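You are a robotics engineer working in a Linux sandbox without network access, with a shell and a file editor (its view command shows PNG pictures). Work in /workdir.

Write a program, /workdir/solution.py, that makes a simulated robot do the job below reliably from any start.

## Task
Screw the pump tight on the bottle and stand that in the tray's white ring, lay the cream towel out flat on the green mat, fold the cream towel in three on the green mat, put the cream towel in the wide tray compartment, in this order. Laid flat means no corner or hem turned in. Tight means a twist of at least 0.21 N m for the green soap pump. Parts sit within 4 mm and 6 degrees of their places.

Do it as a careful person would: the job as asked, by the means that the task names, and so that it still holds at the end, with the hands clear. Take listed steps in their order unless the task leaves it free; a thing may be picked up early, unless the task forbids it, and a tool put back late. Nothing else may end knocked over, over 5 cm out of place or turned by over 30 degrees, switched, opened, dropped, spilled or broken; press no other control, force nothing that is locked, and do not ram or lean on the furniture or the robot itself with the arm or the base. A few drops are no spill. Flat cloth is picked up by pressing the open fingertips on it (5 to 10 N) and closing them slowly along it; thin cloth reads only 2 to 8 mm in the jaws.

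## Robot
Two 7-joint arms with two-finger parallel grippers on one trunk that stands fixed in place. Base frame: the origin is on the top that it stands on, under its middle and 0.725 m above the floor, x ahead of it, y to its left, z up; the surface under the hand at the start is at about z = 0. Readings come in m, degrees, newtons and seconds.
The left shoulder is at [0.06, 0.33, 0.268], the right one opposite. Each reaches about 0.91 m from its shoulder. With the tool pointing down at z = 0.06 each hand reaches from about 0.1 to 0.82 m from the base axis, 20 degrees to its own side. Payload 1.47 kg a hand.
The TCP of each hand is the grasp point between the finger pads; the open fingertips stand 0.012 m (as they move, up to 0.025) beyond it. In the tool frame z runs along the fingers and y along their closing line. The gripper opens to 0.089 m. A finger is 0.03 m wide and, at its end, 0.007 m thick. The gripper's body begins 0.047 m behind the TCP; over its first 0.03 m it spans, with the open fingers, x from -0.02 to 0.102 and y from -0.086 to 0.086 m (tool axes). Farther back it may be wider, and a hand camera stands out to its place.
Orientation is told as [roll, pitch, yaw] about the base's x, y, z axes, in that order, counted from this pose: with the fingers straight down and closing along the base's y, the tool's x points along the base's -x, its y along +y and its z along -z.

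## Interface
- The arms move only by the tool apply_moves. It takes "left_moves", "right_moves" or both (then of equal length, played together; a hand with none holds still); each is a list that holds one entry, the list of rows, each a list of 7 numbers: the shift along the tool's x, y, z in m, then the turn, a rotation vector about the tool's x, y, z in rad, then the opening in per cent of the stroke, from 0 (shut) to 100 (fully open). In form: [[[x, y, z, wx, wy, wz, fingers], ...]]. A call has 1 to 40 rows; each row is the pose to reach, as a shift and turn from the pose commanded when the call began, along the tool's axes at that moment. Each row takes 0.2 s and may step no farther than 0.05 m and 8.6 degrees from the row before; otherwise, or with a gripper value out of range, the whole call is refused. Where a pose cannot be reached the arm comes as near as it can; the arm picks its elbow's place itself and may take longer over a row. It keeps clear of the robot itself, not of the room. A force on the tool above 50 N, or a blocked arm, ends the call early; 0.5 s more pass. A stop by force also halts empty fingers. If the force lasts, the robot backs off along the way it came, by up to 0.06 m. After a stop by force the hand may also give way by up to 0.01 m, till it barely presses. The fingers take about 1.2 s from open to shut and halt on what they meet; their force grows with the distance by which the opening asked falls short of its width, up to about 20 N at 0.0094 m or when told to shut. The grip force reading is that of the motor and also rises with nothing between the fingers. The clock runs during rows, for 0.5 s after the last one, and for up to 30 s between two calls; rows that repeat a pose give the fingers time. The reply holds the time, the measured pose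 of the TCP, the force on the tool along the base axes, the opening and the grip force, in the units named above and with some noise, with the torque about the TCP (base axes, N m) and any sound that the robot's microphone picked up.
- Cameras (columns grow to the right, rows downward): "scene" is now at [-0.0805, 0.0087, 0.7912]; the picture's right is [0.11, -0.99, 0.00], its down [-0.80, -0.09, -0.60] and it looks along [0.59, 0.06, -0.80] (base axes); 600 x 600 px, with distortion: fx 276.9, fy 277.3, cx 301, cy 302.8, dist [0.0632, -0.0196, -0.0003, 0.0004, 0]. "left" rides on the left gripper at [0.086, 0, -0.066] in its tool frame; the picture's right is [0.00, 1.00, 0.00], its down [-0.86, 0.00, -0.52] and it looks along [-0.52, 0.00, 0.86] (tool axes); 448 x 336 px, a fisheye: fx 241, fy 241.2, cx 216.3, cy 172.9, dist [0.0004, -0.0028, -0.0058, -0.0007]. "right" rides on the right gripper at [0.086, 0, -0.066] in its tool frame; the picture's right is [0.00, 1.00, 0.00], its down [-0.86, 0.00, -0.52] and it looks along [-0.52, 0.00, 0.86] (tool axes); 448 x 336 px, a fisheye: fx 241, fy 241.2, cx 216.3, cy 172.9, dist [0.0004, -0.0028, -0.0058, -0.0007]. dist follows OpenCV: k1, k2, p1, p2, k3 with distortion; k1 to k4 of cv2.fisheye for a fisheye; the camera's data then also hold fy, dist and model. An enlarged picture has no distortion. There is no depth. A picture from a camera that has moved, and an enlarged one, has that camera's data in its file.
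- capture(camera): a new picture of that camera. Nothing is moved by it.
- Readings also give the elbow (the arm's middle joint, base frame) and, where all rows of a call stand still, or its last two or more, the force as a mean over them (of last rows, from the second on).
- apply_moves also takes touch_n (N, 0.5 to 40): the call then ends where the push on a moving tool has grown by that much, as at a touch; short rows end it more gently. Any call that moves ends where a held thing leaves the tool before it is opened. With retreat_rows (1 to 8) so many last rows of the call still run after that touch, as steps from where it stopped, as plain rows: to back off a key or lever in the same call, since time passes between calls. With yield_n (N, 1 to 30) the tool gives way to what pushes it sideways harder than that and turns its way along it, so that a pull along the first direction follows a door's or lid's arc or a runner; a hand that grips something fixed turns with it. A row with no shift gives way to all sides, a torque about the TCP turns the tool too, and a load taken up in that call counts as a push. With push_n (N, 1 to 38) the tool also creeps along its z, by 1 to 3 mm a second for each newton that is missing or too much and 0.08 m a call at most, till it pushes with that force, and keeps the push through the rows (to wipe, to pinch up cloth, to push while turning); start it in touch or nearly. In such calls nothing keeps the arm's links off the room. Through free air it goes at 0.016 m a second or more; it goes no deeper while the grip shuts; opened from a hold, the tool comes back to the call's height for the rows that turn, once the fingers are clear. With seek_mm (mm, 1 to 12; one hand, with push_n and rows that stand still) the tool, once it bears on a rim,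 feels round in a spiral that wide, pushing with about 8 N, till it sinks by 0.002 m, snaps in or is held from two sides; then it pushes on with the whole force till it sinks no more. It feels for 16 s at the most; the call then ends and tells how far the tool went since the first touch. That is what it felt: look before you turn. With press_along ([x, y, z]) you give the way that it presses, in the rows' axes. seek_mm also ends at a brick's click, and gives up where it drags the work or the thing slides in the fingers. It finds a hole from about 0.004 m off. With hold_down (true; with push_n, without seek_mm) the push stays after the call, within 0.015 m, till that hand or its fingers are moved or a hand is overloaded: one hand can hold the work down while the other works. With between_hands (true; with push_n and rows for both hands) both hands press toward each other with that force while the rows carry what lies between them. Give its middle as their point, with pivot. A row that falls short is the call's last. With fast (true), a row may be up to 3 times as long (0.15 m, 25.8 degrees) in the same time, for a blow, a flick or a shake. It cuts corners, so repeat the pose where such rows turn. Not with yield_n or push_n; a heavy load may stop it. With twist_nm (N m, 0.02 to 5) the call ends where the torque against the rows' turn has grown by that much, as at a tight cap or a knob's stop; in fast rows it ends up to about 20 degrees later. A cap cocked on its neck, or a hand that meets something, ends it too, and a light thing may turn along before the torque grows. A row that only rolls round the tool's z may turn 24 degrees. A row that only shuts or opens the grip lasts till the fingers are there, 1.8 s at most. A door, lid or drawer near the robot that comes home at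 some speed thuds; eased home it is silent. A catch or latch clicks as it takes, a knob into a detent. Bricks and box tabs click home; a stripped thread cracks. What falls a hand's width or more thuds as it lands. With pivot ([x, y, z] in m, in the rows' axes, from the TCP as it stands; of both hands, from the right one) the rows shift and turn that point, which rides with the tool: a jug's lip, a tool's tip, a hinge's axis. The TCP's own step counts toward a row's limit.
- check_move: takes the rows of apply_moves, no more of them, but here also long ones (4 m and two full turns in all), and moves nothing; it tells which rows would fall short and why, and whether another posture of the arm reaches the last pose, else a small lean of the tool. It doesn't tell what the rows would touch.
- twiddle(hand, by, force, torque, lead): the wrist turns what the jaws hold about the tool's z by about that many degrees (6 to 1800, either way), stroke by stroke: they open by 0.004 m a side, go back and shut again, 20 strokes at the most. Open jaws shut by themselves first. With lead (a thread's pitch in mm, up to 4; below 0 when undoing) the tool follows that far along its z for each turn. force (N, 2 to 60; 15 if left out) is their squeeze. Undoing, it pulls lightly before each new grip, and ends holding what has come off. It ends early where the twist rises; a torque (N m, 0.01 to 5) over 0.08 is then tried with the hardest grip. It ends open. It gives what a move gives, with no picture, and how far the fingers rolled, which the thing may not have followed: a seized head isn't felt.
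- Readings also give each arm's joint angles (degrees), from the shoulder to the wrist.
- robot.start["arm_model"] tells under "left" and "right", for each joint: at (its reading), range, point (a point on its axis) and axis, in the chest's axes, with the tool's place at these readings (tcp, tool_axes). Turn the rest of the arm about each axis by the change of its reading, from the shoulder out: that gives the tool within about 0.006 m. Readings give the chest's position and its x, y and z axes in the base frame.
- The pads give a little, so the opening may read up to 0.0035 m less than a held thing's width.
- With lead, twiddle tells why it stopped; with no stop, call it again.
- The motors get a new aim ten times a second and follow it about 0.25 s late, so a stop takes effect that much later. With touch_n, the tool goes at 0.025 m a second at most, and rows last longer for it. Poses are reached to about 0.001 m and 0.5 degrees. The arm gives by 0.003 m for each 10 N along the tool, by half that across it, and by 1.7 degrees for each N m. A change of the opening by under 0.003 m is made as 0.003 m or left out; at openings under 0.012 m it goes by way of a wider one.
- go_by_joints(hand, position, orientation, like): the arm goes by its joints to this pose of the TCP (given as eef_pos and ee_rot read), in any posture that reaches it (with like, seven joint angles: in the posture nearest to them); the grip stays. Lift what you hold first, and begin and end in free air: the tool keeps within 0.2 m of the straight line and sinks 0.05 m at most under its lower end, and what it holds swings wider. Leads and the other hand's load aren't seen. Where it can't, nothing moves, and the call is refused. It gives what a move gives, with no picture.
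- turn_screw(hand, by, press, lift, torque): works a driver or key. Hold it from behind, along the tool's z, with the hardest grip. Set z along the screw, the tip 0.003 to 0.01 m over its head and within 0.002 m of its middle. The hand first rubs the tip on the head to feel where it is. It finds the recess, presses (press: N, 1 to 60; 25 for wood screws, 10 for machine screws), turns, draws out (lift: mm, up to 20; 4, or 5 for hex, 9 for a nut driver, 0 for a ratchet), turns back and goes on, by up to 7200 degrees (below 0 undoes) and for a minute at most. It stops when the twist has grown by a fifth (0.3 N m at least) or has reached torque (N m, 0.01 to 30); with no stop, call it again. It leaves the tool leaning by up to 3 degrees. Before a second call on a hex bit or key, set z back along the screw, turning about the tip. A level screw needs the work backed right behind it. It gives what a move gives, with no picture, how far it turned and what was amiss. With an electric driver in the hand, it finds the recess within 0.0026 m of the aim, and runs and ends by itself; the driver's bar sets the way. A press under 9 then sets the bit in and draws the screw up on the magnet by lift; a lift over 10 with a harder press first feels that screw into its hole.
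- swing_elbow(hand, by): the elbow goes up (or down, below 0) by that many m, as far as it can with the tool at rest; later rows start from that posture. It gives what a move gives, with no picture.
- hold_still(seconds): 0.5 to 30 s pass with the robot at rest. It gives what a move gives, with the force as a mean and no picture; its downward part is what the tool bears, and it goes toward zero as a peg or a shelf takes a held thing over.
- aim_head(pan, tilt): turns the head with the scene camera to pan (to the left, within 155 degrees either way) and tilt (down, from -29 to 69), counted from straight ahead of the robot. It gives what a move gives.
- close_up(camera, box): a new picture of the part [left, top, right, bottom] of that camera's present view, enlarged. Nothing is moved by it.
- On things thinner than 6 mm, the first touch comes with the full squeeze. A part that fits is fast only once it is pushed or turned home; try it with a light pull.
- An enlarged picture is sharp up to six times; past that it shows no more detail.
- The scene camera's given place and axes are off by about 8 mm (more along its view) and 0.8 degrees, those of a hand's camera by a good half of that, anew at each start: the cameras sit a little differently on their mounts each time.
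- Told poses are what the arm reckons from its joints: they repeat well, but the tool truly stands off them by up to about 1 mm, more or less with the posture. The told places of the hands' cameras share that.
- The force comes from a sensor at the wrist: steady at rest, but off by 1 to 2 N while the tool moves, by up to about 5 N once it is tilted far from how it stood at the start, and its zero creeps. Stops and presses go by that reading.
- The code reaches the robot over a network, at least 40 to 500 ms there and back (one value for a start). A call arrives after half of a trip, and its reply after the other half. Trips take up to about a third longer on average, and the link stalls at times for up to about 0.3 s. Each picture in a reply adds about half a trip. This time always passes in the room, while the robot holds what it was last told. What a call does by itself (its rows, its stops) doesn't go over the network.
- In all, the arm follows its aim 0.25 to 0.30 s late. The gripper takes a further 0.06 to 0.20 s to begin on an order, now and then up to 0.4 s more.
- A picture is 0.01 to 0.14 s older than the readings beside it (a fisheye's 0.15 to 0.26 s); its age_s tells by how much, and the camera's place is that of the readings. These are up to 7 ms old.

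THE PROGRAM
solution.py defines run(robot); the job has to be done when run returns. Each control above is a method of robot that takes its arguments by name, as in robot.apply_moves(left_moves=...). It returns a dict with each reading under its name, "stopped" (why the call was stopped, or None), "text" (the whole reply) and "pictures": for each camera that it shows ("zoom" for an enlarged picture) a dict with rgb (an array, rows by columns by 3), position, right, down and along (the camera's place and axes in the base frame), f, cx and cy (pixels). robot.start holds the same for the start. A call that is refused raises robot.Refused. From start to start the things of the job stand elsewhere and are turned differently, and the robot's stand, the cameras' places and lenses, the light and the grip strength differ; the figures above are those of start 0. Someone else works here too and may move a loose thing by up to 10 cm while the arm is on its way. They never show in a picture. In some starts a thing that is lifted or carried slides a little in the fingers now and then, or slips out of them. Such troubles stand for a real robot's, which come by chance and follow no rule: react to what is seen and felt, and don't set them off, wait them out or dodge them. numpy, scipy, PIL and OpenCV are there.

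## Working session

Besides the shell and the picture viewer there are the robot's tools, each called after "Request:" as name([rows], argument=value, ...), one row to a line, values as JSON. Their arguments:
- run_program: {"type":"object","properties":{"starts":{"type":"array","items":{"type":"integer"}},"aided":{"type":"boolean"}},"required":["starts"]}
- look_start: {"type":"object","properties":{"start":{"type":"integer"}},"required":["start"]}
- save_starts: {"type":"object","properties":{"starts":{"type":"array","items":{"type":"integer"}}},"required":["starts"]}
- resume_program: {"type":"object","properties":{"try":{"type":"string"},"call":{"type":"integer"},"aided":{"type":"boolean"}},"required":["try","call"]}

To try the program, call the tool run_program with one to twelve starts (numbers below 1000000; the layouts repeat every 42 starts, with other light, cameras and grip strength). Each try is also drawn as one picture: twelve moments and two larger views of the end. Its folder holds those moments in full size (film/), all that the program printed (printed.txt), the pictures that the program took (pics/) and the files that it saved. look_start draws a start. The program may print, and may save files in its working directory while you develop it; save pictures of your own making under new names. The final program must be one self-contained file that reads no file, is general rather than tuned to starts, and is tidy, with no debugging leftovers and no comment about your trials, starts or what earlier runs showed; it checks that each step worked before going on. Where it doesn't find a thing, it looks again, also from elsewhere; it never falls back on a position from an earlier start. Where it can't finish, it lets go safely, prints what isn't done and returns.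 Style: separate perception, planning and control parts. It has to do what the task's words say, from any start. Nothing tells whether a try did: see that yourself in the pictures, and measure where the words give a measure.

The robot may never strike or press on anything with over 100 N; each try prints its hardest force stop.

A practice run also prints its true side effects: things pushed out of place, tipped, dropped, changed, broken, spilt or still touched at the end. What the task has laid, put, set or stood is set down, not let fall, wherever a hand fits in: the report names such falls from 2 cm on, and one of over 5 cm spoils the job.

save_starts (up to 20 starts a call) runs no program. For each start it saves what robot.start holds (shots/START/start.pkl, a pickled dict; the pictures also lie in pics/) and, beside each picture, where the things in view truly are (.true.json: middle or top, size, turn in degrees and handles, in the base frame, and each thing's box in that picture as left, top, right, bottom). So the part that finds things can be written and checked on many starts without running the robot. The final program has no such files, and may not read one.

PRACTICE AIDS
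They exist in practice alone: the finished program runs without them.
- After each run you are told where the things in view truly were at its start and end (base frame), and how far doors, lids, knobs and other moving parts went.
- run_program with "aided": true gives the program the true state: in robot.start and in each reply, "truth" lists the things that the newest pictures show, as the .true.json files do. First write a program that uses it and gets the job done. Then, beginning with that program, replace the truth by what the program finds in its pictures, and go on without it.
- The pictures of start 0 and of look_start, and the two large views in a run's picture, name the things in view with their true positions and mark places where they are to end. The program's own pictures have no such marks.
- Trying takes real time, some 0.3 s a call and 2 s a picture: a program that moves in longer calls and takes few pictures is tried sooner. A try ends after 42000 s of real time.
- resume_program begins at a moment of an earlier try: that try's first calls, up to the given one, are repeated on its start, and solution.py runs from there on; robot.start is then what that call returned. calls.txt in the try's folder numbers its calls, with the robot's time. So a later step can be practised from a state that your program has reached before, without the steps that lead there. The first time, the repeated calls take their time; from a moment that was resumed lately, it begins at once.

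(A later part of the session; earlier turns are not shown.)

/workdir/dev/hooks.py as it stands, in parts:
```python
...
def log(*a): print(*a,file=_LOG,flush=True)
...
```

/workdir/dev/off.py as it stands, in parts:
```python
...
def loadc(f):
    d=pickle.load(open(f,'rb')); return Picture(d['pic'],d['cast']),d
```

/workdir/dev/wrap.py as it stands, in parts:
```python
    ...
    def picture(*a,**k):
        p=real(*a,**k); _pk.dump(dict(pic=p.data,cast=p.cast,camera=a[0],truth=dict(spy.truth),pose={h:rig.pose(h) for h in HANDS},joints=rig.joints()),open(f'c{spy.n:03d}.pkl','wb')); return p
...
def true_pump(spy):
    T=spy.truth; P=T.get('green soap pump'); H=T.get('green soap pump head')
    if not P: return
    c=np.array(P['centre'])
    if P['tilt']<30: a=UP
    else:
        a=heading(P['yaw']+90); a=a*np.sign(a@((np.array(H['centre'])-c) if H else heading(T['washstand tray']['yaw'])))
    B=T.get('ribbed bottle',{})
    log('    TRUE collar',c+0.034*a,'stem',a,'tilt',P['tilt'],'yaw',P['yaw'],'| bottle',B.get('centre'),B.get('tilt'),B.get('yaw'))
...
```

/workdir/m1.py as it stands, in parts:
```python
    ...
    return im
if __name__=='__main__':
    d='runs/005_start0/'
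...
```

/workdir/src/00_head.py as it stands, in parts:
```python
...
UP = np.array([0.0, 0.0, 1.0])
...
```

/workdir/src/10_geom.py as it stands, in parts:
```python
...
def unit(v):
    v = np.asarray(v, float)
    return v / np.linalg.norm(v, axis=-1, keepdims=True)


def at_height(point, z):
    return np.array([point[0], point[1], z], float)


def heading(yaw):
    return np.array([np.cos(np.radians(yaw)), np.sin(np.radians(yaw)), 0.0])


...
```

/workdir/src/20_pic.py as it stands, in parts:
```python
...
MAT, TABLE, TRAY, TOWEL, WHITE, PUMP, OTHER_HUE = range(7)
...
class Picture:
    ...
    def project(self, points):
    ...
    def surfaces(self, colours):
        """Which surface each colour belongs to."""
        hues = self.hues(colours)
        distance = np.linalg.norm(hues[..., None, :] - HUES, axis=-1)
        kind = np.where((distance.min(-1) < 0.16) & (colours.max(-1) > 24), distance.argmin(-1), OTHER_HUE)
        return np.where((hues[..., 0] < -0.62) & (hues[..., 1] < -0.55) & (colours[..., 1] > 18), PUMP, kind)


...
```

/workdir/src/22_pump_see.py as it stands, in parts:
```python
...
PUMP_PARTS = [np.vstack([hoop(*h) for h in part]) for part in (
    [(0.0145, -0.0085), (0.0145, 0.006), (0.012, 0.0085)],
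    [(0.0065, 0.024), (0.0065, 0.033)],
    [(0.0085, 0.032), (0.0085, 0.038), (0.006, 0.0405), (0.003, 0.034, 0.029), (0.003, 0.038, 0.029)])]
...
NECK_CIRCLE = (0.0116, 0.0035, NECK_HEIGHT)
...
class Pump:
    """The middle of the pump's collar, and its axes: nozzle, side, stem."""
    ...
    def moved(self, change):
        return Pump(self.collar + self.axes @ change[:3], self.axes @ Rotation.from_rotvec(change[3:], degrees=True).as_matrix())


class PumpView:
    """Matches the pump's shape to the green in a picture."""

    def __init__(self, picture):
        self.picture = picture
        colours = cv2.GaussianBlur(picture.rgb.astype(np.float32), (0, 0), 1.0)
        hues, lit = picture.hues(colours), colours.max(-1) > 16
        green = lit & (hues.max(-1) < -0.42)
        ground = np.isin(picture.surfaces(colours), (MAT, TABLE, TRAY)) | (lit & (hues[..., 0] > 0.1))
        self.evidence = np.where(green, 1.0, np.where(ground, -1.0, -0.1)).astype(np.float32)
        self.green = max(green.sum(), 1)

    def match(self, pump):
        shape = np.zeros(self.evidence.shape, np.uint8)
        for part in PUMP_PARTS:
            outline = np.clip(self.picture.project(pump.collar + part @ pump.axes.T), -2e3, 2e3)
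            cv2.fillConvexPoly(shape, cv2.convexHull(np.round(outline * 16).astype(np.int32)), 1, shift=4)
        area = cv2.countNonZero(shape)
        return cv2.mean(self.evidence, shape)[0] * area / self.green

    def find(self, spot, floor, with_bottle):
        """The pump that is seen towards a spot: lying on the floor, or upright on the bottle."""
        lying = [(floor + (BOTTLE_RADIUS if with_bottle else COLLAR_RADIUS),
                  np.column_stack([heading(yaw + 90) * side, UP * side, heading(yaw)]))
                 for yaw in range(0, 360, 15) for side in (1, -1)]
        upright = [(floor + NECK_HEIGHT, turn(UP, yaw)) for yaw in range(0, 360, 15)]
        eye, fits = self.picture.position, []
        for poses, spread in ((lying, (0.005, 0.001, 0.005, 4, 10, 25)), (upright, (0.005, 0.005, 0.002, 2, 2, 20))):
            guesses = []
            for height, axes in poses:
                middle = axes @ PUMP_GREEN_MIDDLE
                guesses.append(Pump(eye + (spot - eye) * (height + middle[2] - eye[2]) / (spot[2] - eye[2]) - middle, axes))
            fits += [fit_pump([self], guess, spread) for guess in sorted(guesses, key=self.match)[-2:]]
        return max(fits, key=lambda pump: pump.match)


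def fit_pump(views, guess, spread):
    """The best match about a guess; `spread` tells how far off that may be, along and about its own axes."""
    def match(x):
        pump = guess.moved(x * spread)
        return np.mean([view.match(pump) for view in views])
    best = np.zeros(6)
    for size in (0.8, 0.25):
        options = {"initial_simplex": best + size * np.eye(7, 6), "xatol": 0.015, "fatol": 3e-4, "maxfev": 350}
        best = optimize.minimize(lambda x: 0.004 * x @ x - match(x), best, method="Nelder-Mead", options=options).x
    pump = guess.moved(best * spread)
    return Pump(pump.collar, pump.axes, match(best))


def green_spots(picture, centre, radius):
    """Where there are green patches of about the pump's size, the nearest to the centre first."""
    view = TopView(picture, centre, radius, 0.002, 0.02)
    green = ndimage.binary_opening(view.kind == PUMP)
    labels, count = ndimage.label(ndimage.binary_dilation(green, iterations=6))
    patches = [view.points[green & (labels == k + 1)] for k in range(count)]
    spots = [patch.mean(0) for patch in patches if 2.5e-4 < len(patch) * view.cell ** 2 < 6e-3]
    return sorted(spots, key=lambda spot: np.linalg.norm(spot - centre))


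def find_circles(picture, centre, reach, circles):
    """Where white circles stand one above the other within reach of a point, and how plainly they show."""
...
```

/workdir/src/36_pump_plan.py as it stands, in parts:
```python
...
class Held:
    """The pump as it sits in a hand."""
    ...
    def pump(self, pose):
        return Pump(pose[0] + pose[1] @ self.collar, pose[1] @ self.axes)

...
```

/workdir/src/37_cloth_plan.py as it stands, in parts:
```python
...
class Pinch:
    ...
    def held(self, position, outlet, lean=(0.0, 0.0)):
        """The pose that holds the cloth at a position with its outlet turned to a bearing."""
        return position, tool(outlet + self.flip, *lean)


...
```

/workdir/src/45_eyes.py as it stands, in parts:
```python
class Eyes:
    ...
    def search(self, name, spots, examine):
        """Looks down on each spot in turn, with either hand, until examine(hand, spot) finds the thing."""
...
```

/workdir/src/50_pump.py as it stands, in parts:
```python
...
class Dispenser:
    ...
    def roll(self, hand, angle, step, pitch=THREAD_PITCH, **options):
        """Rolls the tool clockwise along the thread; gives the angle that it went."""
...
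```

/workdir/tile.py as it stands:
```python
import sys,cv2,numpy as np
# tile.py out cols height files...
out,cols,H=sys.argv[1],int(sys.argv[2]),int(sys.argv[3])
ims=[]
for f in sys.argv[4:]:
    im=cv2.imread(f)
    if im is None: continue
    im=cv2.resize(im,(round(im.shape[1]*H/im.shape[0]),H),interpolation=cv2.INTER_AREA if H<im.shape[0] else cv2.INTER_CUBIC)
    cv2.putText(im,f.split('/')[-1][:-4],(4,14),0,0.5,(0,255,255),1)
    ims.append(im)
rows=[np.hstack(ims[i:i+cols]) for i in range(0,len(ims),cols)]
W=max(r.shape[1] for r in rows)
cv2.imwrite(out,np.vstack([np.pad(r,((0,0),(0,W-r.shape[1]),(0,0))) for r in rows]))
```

```bash
cd /workdir; grep -v -E "STATE|ENTER (fit|find_c|twist)|close_up|hold_.* r p|stopped in row" runs/017_start1/log.txt | cut -c1-175 | sed -n '/#106 apply/,$p' | awk '!/TRUE/ || NR%2==0' | head -60; cd runs/017_start1; ls p*.png | tail -6; python3 ../../tile.py ../../v/a.png 5 336 p087.png p089.png $(ls p*.png | tail -3)
```

```text
#106 apply  t=179.5/721 r p=[0.6033,-0.1512,0.2497] r=[0.7,-0.4,70.4] F=[-0.2,-0.1,0.0] T=[-0.01,-0.04,0.3] g=0.0288/27.6
#107 hold_ {'seconds': 0.6} t=180.7/731 l p=[0.6049,-0.1457,0.1841] r=[124.8,-90.0,130.1] F=[1.2,0.8,-1.5] T=[-0.21,0.0,-0.49] g=0.0469/24.5
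LEAVE twist 0.395
    TRUE collar [ 0.603 -0.151  0.234] stem [0. 0. 1.] tilt 2 yaw 118.0 | bottle [0.603, -0.151, 0.192] 2 -92.0
#108 apply  t=181.7/740 r p=[0.6033,-0.1512,0.2496] r=[0.8,-0.4,66.5] F=[0.0,-0.1,0.0] T=[-0.01,-0.02,0.32] g=0.0284/28.5
#109 hold_ {'seconds': 0.6} t=182.8/749 l p=[0.6049,-0.1457,0.1841] r=[108.0,-90.0,146.8] F=[1.4,0.5,-1.5] T=[-0.21,-0.02,-0.57] g=0.0469/24.0
LEAVE twist 0.445
    TRUE collar [ 0.603 -0.151  0.234] stem [0. 0. 1.] tilt 2 yaw 114.0 | bottle [0.603, -0.151, 0.192] 2 -92.0
#110 apply  t=183.8/757 r p=[0.6035,-0.1513,0.2496] r=[0.8,-0.4,62.8] F=[0.8,-0.1,-0.2] T=[-0.03,-0.05,0.38] g=0.0284/28.0
#111 hold_ {'seconds': 0.6} t=184.9/767 l p=[0.6052,-0.1457,0.1841] r=[93.8,-89.9,160.7] F=[0.1,0.4,-1.3] T=[-0.18,-0.02,-0.57] g=0.0469/24.2
LEAVE twist 0.46
    TRUE collar [ 0.604 -0.151  0.234] stem [0. 0. 1.] tilt 2 yaw 111.0 | bottle [0.604, -0.151, 0.192] 2 -92.0
LEAVE tighten None
    TRUE collar [ 0.604 -0.151  0.234] stem [0. 0. 1.] tilt 2 yaw 111.0 | bottle [0.604, -0.151, 0.192] 2 -92.0
ENTER stand_in_ring (right)
#112 apply  t=186.8/785 l p=[0.6054,-0.1463,0.1843] r=[94.9,-89.8,160.1] F=[1.5,0.5,-1.7] T=[-0.22,0.05,-0.21] g=0.0889/0.0
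#113 apply  t=188.1/799 l p=[0.6304,-0.0492,0.1843] r=[93.9,-89.9,161.0] F=[1.8,0.5,-1.5] T=[-0.19,0.05,-0.25] g=0.0889/0.0
#114 go_by  t=189.3/810 l p=[0.6306,-0.0485,0.3602] r=[57.4,-89.9,-162.4] F=[1.9,0.5,-1.3] T=[-0.17,0.04,-0.28] g=0.0889/0.1
#115 go_by  t=192.0/837 l p=[0.3613,0.3298,0.3987] r=[-0.1,0.0,-179.9] F=[0.5,-0.3,-0.2] T=[0.05,0.07,0.01] g=0.0889/0.1
#116 apply  t=195.3/870 r p=[0.5126,0.0854,0.2205] r=[-0.2,0.0,80.0] F=[-0.3,0.0,0.1] T=[0.0,-0.04,0.01] g=0.0284/27.5
LEAVE find_circles ([ 0.4973 -0.0014  0.005 ],1.161)
#118 apply  t=197.2/888 r p=[0.4975,-0.0018,0.1472] r=[-0.2,0.0,80.0] F=[-0.5,0.3,-0.2] T=[-0.03,-0.08,0.0] g=0.0284/28.1
ENTER press (right,[..],[ 0.509  -0.0042  0.101 ],0.008)
#119 apply {'touch_n': 6} t=200.0/914 r p=[0.5092,-0.0038,0.1188] r=[-0.1,0.0,80.0] F=[-0.5,0.4,0.6] T=[-0.03,-0.1,0.01] g=0.0284/28.2
LEAVE press [ 0.5092 -0.0038  0.1028]
    TRUE collar [ 0.51  -0.004  0.103] stem [0. 0. 1.] tilt 2 yaw 128.0 | bottle [0.51, -0.004, 0.061] 2 -75.0
ENTER press (right,[..],[ 0.4973 -0.0014  0.1028])
#120 apply {'touch_n': 6} t=202.7/940 r p=[0.497,-0.002,0.1117] r=[-0.1,0.0,80.0] F=[-0.5,0.3,-0.1] T=[-0.04,-0.09,0.0] g=0.0284/27.7
LEAVE press [ 0.497  -0.002   0.0957]
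    TRUE collar [ 0.498 -0.003  0.096] stem [0. 0. 1.] tilt 1 yaw 128.0 | bottle [0.498, -0.003, 0.054] 1 -75.0
ENTER leave_in_ring (right)
#121 apply  t=204.5/951 r p=[0.4969,-0.0017,0.1126] r=[-0.1,0.0,80.0] F=[-0.4,0.2,-0.1] T=[-0.01,-0.06,0.0] g=0.0889/0.0
#122 apply  t=205.7/958 r p=[0.4969,-0.0018,0.1474] r=[-0.2,0.0,80.0] F=[-0.4,0.1,0.1] T=[-0.01,-0.07,0.01] g=0.0889/0.2
#124 apply  t=207.3/970 r p=[0.4968,-0.0016,0.2223] r=[-0.2,0.0,80.0] F=[-0.3,0.2,0.0] T=[-0.02,-0.04,0.0] g=0.0889/0.0
LEAVE fit_pump Pump(c=[ 0.4964 -0.001   0.0932],stem=[-0.0054  0.0207  0.9998],noz=81,m=0.93)
LEAVE fit_pump Pump(c=[ 0.496  -0.0027  0.0964],stem=[0.025  0.1657 0.9859],noz=-100,m=0.79)
LEAVE leave_in_ring None
    TRUE collar [ 0.498 -0.002  0.093] stem [0. 0. 1.] tilt 0 yaw 128.0 | bottle [0.498, -0.002, 0.051] 0 -75.0
LEAVE stand_in_ring None
    TRUE collar [ 0.498 -0.002  0.093] stem [0. 0. 1.] tilt 0 yaw 128.0 | bottle [0.498, -0.002, 0.051] 0 -75.0
SURVEY mat   0.1   0.1   0.1 tray  -1.3   0.1   0.6 true ring [ 0.4989 -0.0024  0.    ]
p079.png
p087.png
p089.png
p117.png
p123.png
p125.png
```

View /workdir/v/a.png

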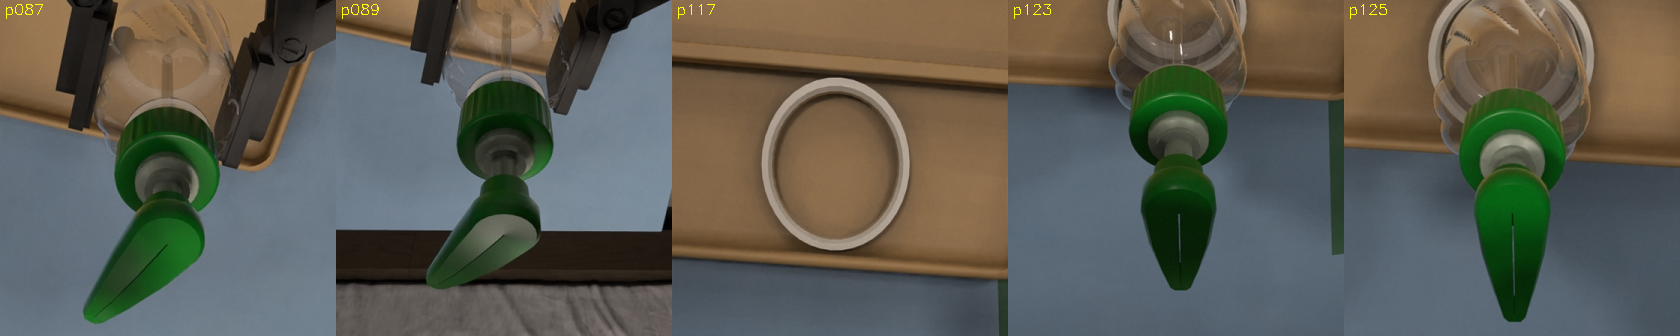

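```bash
cd /workdir; cat > /tmp/p2.py <<'EOF'
exec(open('/workdir/dev/off.py').read())
import time,re
def draw(p,pump):
    im=np.clip(p.rgb*1.5,0,255).astype(np.uint8)[:,:,::-1].copy()
    for part in PUMP_PARTS: cv2.polylines(im,[cv2.convexHull(np.round(p.project(pump.collar+part@pump.axes.T)*16).astype(np.int32))],True,(0,0,255),1,shift=4)
    return cv2.resize(im,(280,280))
def inhand(run):
    L=open(run+'/log.txt').read().split('\n'); out=[]
    for i,l in enumerate(L):
        if 'ENTER fit_pump' in l and '(0.003,0.004,0.003,5,5,10)' in l:
            m=re.match(r'#(\d+) close_up .*camera.: .(\w+)',L[i-1]); g=re.search(r'c=\[([^\]]*)\],stem=\[([^\]]*)\],noz=(-?\d+)',l)
            out.append((int(m[1]),m[2],np.array(g[1].split(),float),np.array(g[2].split(),float),float(g[3])))
    return out
if __name__=='__main__':
  rows=[]
  for s in (0,1,2,11,29):
    run=f'runs/017_start{s}'; I=inhand(run); row=[]
    for k,(n,hand,c,stem,noz) in enumerate(I[:4]):
        p,d=loadc(f'{run}/c{n:03d}.pkl'); pose=d['pose'][hand]
        if k==0:
            nz=heading(noz); nz=unit(nz-stem*(nz@stem)); stem=unit(stem); held=Held(pose,Pump(c,np.column_stack([nz,np.cross(stem,nz),stem])))
        g=held.pump(pose); V=PumpView(p)
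        f=fit_pump([V],g,(0.0005,0.003,0.003,5,0.5,10))
        print(s,n,'nominal match %.2f'%V.match(g),(g.axes.T@(f.collar-g.collar)*1000).round(1),Rotation.from_matrix(g.axes.T@f.axes).as_rotvec(degrees=True).round(1),round(f.match,2))
        ev=cv2.resize(np.uint8(127+127*V.evidence),(280,280))[...,None].repeat(3,2)
        if k<2: row+= [draw(p,f),ev]
    rows.append(np.vstack(row))
  cv2.imwrite('v/a.png',np.hstack(rows))
EOF
python3 /tmp/p2.py
```

```text
0 49 nominal match 0.66 [ 0.5 -1.6  3.2] [ 0.9 -0.1 15.4] 0.91
0 53 nominal match 0.60 [ 0.4 -0.2  2.5] [ 4.1 -0.1 12.2] 0.78
0 60 nominal match 0.72 [ 0.6 -1.7  2.4] [ 1.6 -0.5 10.3] 0.85
0 71 nominal match 0.73 [ 0.3 -1.1  2.9] [ 3.4 -0.3 10.5] 0.87
1 49 nominal match 0.71 [ 0.5 -2.2  3.5] [ 1.4 -0.1 17.3] 0.95
1 53 nominal match 0.66 [ 0.4 -0.5  2.4] [ 1.7  0.1 15.2] 0.89
1 79 nominal match 0.67 [ 0.6 -0.2  3.2] [ 4.1  0.2 15.9] 0.89
2 57 nominal match 0.37 [ 0.  3. -4.] [ 6.5 -0.5 16.5] 0.66
2 61 nominal match 0.05 [0.8 0.4 5.3] [ 9.   0.  18.5] 0.46
2 68 nominal match 0.69 [ 1.1 -0.5  1.8] [ 2.6 -0.1 11.4] 0.78
2 79 nominal match 0.35 [0.5 1.2 4.2] [ 8.8  0.2 16.9] 0.63
11 51 nominal match 0.12 [ 0.9 -1.  -1. ] [ 1.3 -0.1 18.3] 0.55
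11 55 nominal match 0.63 [ 0.3 -1.1  3.9] [ 1.1 -0.2 15.7] 0.92
11 62 nominal match 0.65 [ 0.1 -1.4  4.3] [ 1.3 -0.1 16.4] 0.91
11 69 nominal match 0.67 [ 0.1 -1.5  4. ] [ 2.  -0.  17.4] 0.91
29 48 nominal match 0.73 [ 0.7 -3.   3.3] [ 2.2  0.3 14. ] 0.9
29 52 nominal match 0.76 [ 1.1 -3.5  1.7] [ 0.1 -0.1 11.1] 0.86
29 59 nominal match 0.75 [ 1.1 -3.1  1.8] [ 0.7 -0.2 11.1] 0.86
29 65 nominal match 0.76 [ 1.1 -3.3  1.8] [ 0.4 -0.4 11. ] 0.87
```

View /workdir/v/a.png

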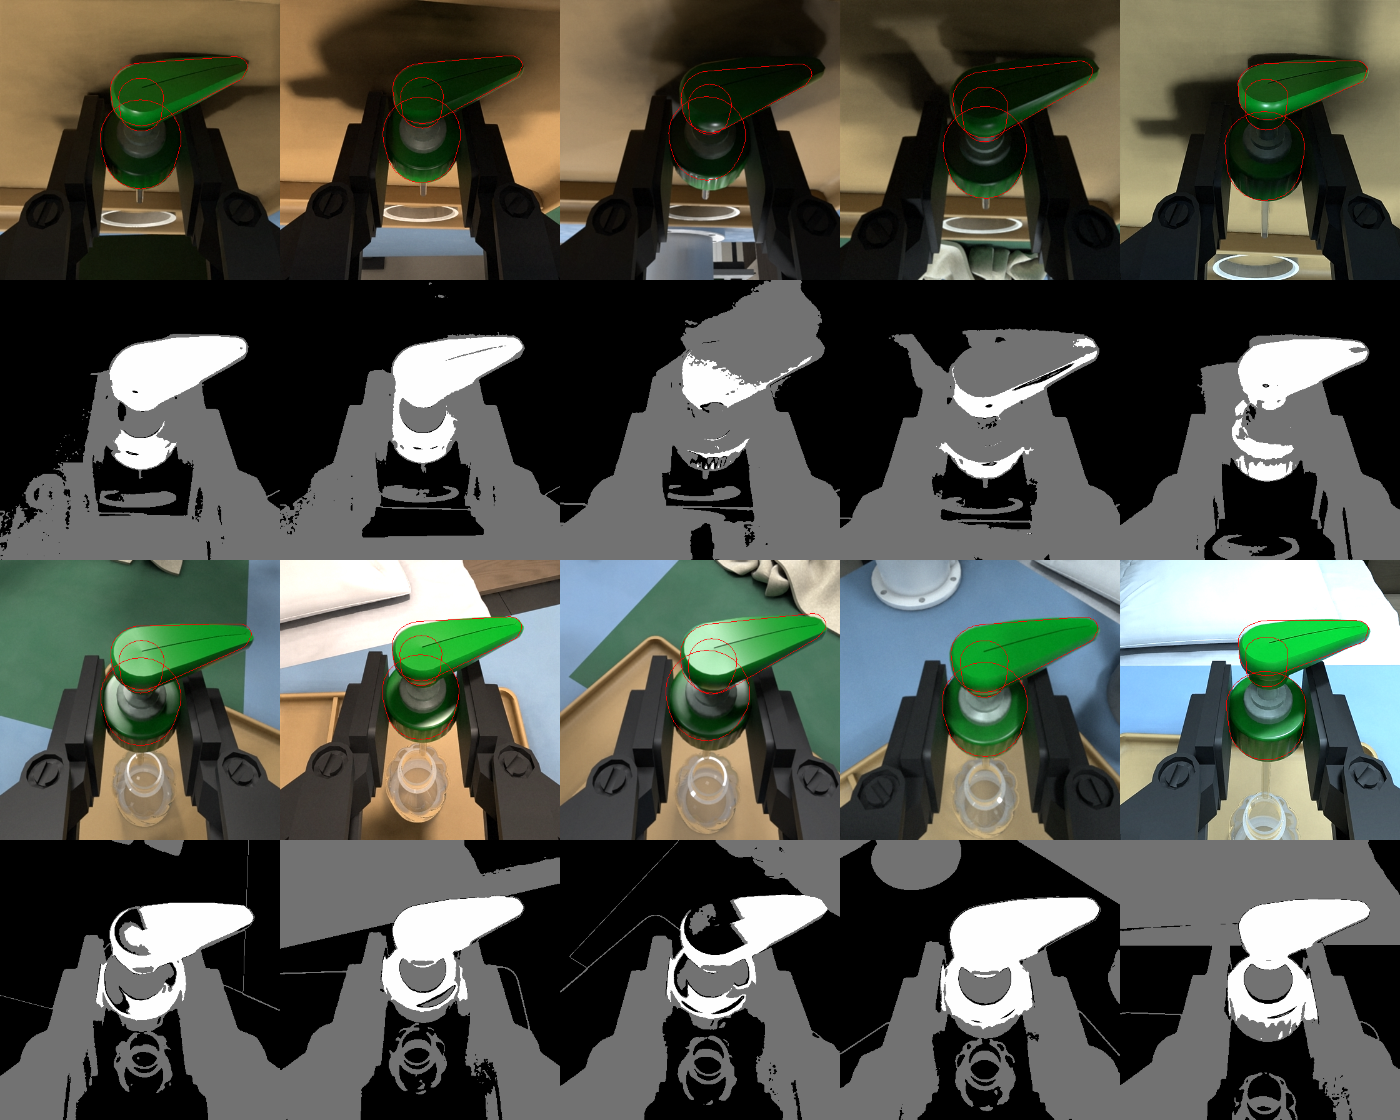

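```bash
cd /workdir; python3 - <<'EOF'
s=open('src/22_pump_see.py').read()
old=s[s.index('class PumpView:'):s.index('    def find(self, spot')]
new='''class PumpView:
    """Matches the pump's shape to the green and to the edges in a picture."""

    def __init__(self, picture):
        self.picture = picture
        colours = cv2.GaussianBlur(picture.rgb.astype(np.float32), (0, 0), 1.2)
        hues, kind = picture.hues(colours), picture.surfaces(colours)
        neutral = colours / np.exp([picture.cast[0], 0.0, picture.cast[1]])
        green = neutral[..., 1] > 1.55 * neutral[..., ::2].max(-1) + 2
        ground = np.isin(kind, (TABLE, TRAY)) | ((colours.max(-1) > 16) & (hues[..., 0] > 0.1))
        self.evidence = np.select([green, ground, kind == MAT], [1.0, -1.0, -0.4], -0.1).astype(np.float32)
        self.green = max(green.sum(), 1)
        slopes = np.stack(np.gradient(np.log(colours + 5), axis=(1, 0)), -1)
        size = np.sqrt(np.sum(slopes ** 2, (2, 3)))
        slopes /= (np.maximum(ndimage.maximum_filter(size, 5), 0.04))[..., None, None]
        u, v = slopes[..., 0], slopes[..., 1]
        self.edges = cv2.GaussianBlur(np.stack([(u * u - v * v).sum(-1), 2 * (u * v).sum(-1)], -1), (0, 0), 2.5)

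    def match(self, pump):
        """How well the green fills the pump's shape, and how well edges follow the outlines of its parts."""
        shape, lines = np.zeros(self.evidence.shape, np.uint8), []
        for part in PUMP_PARTS:
            outline = np.clip(self.picture.project(pump.collar + part @ pump.axes.T), -2e3, 2e3)
            hull = cv2.convexHull(np.round(outline * 16).astype(np.int32))
            cv2.fillConvexPoly(shape, hull, 1, shift=4)
            lines.append(np.stack([hull[:, 0], np.roll(hull[:, 0], -1, 0)], 1) / 16)
        start, end = np.concatenate(lines).astype(np.float32).transpose(1, 0, 2)
        du, dv = (end - start).T
        length, points = np.hypot(du, dv) + 1e-6, start + (end - start) * np.float32([0.1, 0.3, 0.5, 0.7, 0.9])[:, None, None]
        seen = cv2.remap(self.edges, points[..., 0], points[..., 1], cv2.INTER_LINEAR).mean(0)
        along = np.sum((seen[:, 0] * (dv * dv - du * du) - seen[:, 1] * 2 * du * dv) / length) / length.sum()
        return cv2.mean(self.evidence, shape)[0] * cv2.countNonZero(shape) / self.green, along

'''
s=s.replace(old,new)
s=s.replace("sorted(guesses, key=self.match)","sorted(guesses, key=lambda pump: self.match(pump)[0])")
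old=s[s.index('def fit_pump'):s.index('def green_spots')]
new='''def fit_pump(views, guess, spread):
    """The best match about a guess; `spread` tells how far off that may be, along and about its own axes."""
    def match(x):
        pump = guess.moved(x * spread)
        return np.mean([view.match(pump) for view in views], axis=0)

    def improve(x, size, weights):
        options = {"initial_simplex": x + size * np.eye(7, 6), "xatol": 0.015, "fatol": 3e-4, "maxfev": 350}
        found = optimize.minimize(lambda x: 0.004 * x @ x - match(x) @ weights, x, method="Nelder-Mead", options=options)
        return found.fun, found.x
    starts = [np.zeros(6), improve(np.zeros(6), 0.8, (1.0, 0.3))[1]]
    best = min((improve(improve(x, 0.5, (0.5, 2.0))[1], -0.2, (0.3, 2.0)) for x in starts), key=lambda found: found[0])[1]
    pump = guess.moved(best * spread)
    return Pump(pump.collar, pump.axes, match(best)[0])


'''
s=s.replace(old,new)
open('src/22_pump_see.py','w').write(s)
s=open('/tmp/p2.py').read()
s=s.replace("nz=heading(noz);","nz=heading(noz)-UP*0.25;").replace("'nominal match %.2f'%V.match(g)","np.round(V.match(f),2)").replace("127+127*V.evidence","np.clip(600*np.linalg.norm(V.edges,axis=2),0,255)")
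open('/tmp/p2.py','w').write(s)
EOF
time python3 /tmp/p2.py
```

```text
0 49 [0.91 0.24] [ 0.4 -1.9  3.7] [1.3 0.  3.8] 0.91
0 53 [0.79 0.25] [ 0.1 -2.1  1.5] [-0.5  0.1 -3.1] 0.79
0 60 [0.87 0.25] [ 0.2 -2.6  1.9] [-0.3 -0.  -3.2] 0.87
0 71 [0.87 0.26] [-0.1 -2.5  1.9] [-0.4  0.1 -3.2] 0.87
1 49 [0.95 0.25] [ 0.5 -2.   2.3] [0.5 0.1 4. ] 0.95
1 53 [0.91 0.26] [ 0.6 -1.5  1.3] [-0.2 -0.1  2.3] 0.91
1 79 [0.92 0.25] [ 0.9 -2.3  2.3] [0.2 0.1 1.9] 0.92
2 57 [0.92 0.22] [ 0.  -2.5  3.9] [ 2.1 -0.4  2.7] 0.92
2 61 [0.66 0.24] [ 1.1 -2.   4. ] [2.5 0.1 1.9] 0.66
2 68 [0.87 0.23] [ 1.  -2.2  4.1] [ 2.2 -0.1  1. ] 0.87
2 79 [0.73 0.23] [ 1.1 -2.   3.8] [ 1.8 -0.1  0.6] 0.73
11 51 [0.88 0.21] [ 0.6 -1.4  0.5] [-0.7 -0.   5.6] 0.88
11 55 [0.92 0.27] [ 0.1 -1.3  3. ] [-0.3 -0.1  1.3] 0.92
11 62 [0.91 0.27] [-0.  -1.2  2.3] [-0.7 -0.1  2. ] 0.91
11 69 [0.91 0.27] [-0.  -1.5  2.5] [-0.4 -0.1  2. ] 0.91
29 48 [0.91 0.27] [ 0.7 -3.4  3.2] [ 1.2 -0.2  2. ] 0.91
29 52 [0.9  0.26] [ 0.6 -4.3  1.4] [0.9 0.  0.8] 0.9
29 59 [0.9  0.26] [ 0.7 -4.5  1.8] [1.1 0.1 1.1] 0.9
29 65 [0.9  0.26] [ 0.6 -4.1  1.3] [0.8 0.1 1.1] 0.9
real	0m6.671s
user	0m6.643s
sys	0m0.219s
```

View /workdir/v/a.png

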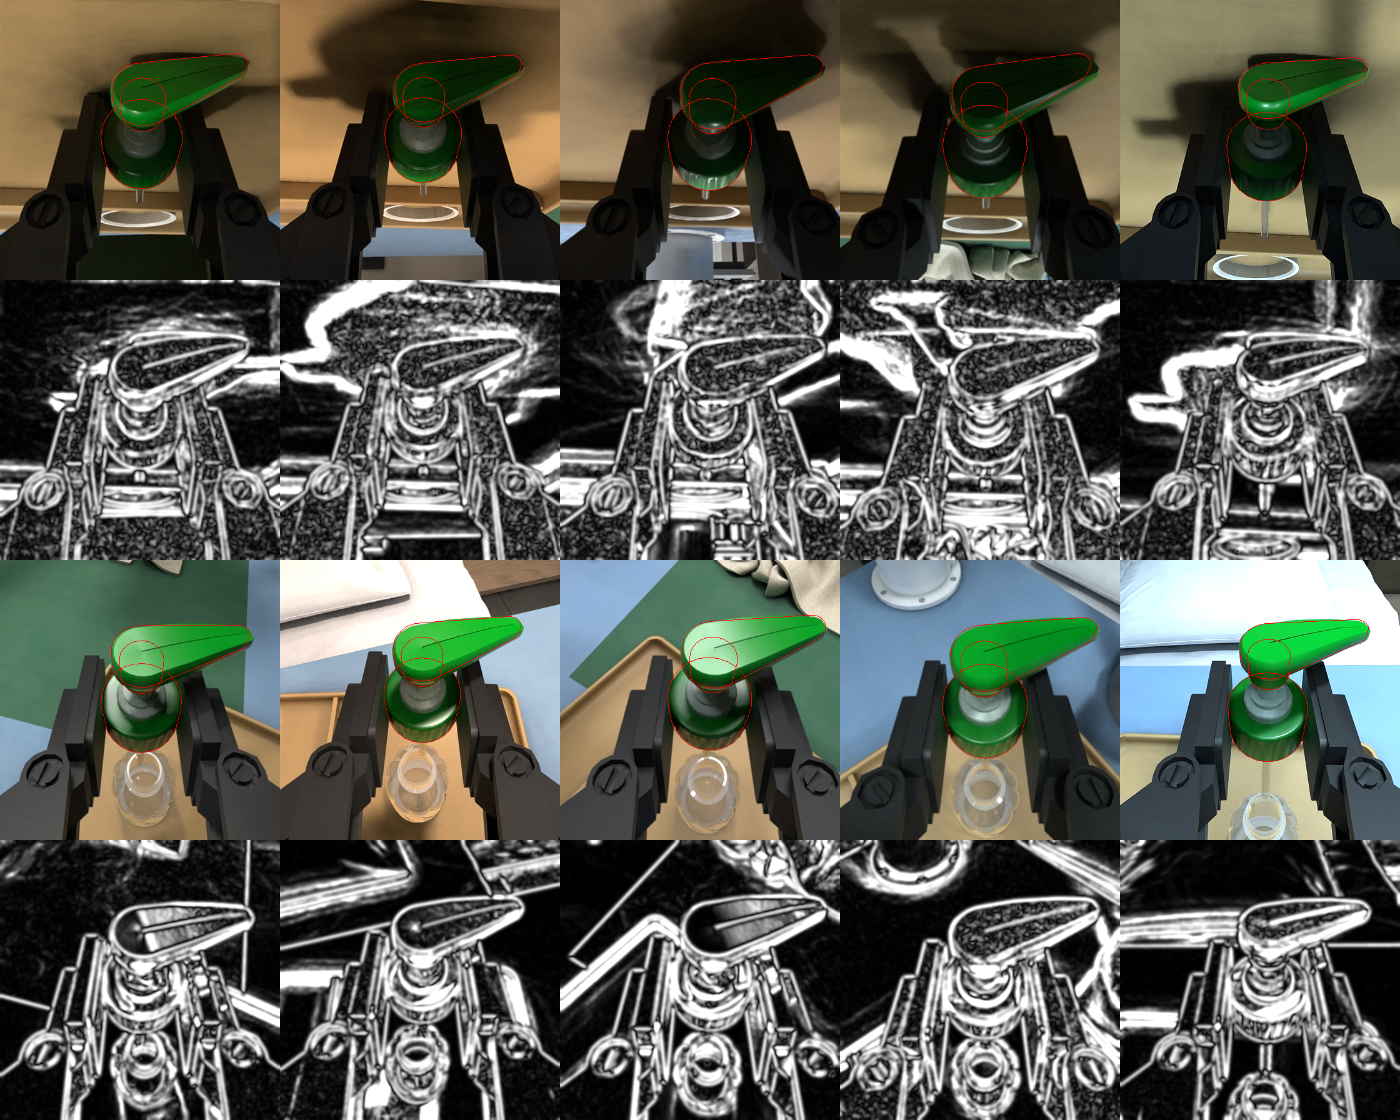

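```bash
cd /workdir; cat > /tmp/p3.py <<'EOF'
exec(open('/tmp/p2.py').read().split("if __name__")[0])
def tc(T):
    P=T['green soap pump']; c=np.array(P['centre'])
    if P['tilt']<30: a=UP
    else:
        a=heading(P['yaw']+90); a=a*np.sign(a@heading(T['washstand tray']['yaw']))
    return c+0.034*a,a
for s in (0,1,2,11,12,29):
    run=f'runs/017_start{s}'; L=open(run+'/log.txt').read().split('\n'); views=[]; pump=None
    for i,l in enumerate(L):
        m=re.match(r'#(\d+) close_up .*camera.: .(\w+)',l)
        if not m: continue
        p,d=loadc(f'{run}/c{int(m[1]):03d}.pkl'); T=d['truth']
        if 'find_circles' in L[i+1] and '0.018,((0.0116' in L[i+1] and len(views)<2:
            B=np.array(T['ribbed bottle']['centre']); f,sc=find_circles(p,at_height(B,0.005),0.018,[NECK_CIRCLE]); print(s,'  neck',((f-B)[:2]*1000).round(1),round(sc,2),'cam',(p.position-B).round(3))
        if 'fit_pump' in L[i+1] and len(views)<3:
            c,a=tc(T); V=PumpView(p); t0=time.time()
            if not views: pump=V.find(green_spots(p,c,0.1)[0],0.005,False); f=pump
            else: f=fit_pump(views[1:]+[V],pump,(0.005,0.0006,0.005,2,8,12)); pump=f
            views.append(V); A=np.column_stack([a,np.cross(UP,a),UP])
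            print(s,len(views),(A.T@(f.collar-c)*1000).round(1),'stem',np.degrees(A.T@f.stem)[1:].round(1),round(f.match,2),round(time.time()-t0,1))
EOF
python3 /tmp/p3.py
```

```text
0 1 [-1.4  1.1 -1.2] stem [0.2 4. ] 0.9 0.8
0   neck [-1.3 -0.6] 0.53 cam [-0.    -0.001  0.287]
0 2 [-1.8 -0.7 -1.3] stem [-0.5  1.4] 0.93 0.3
0 3 [-1.4 -0.8 -0.4] stem [-0.3  1. ] 0.92 0.4
1 1 [ 0.9 -0.4 -1.3] stem [0.4 2.9] 0.92 0.9
1   neck [-0.7 -2.4] 0.44 cam [ 0.002 -0.     0.291]
1 2 [-2.8 -2.  -1.6] stem [0.5 1.6] 0.91 0.3
1 3 [-2.3 -2.  -0.4] stem [0.6 1.6] 0.91 0.4
2 1 [ 0.3 -0.1 -1.3] stem [-0.6  1.5] 0.93 0.8
2   neck [-21. -21.] 0.0 cam [-0.18   0.082  0.284]
2   neck [-2.1 -0.1] 0.52 cam [-0.001  0.001  0.285]
2 2 [-2.3 -0.4 -0.4] stem [0.2 1.5] 0.88 0.3
2 3 [-1.7 -0.7  0.8] stem [0.2 1.1] 0.89 0.4
11 1 [-0.7  0.6 -1.2] stem [-0.6  3.2] 0.91 0.9
11   neck [ 0.  -1.7] 0.48 cam [-0.001 -0.004  0.282]
11 2 [-3.1 -1.5 -0.9] stem [-0.4  1. ] 0.93 0.3
11 3 [-2.2 -1.5  1. ] stem [-0.7  0.9] 0.93 0.5
12 1 [-2.1 -2.4 -0.6] stem [0.6 2.1] 0.91 1.0
12   neck [0.  1.2] 0.41 cam [-0.007  0.004  0.295]
12 2 [-1.3  0.5  0.7] stem [0.6 0.8] 0.91 0.3
12 3 [-2.2 -1.2  0.4] stem [-0.3 -0.9] 0.81 0.4
29 1 [-0.6 -0.7 -1.6] stem [0.1 3.5] 0.9 0.9
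29   neck [-0.9 -1.3] 0.57 cam [-0.     0.006  0.291]
29 2 [-1.5 -2.3 -1.8] stem [0.2 1.5] 0.89 0.3
29 3 [-1.  -2.2 -0.7] stem [0.2 1.6] 0.91 0.4
```

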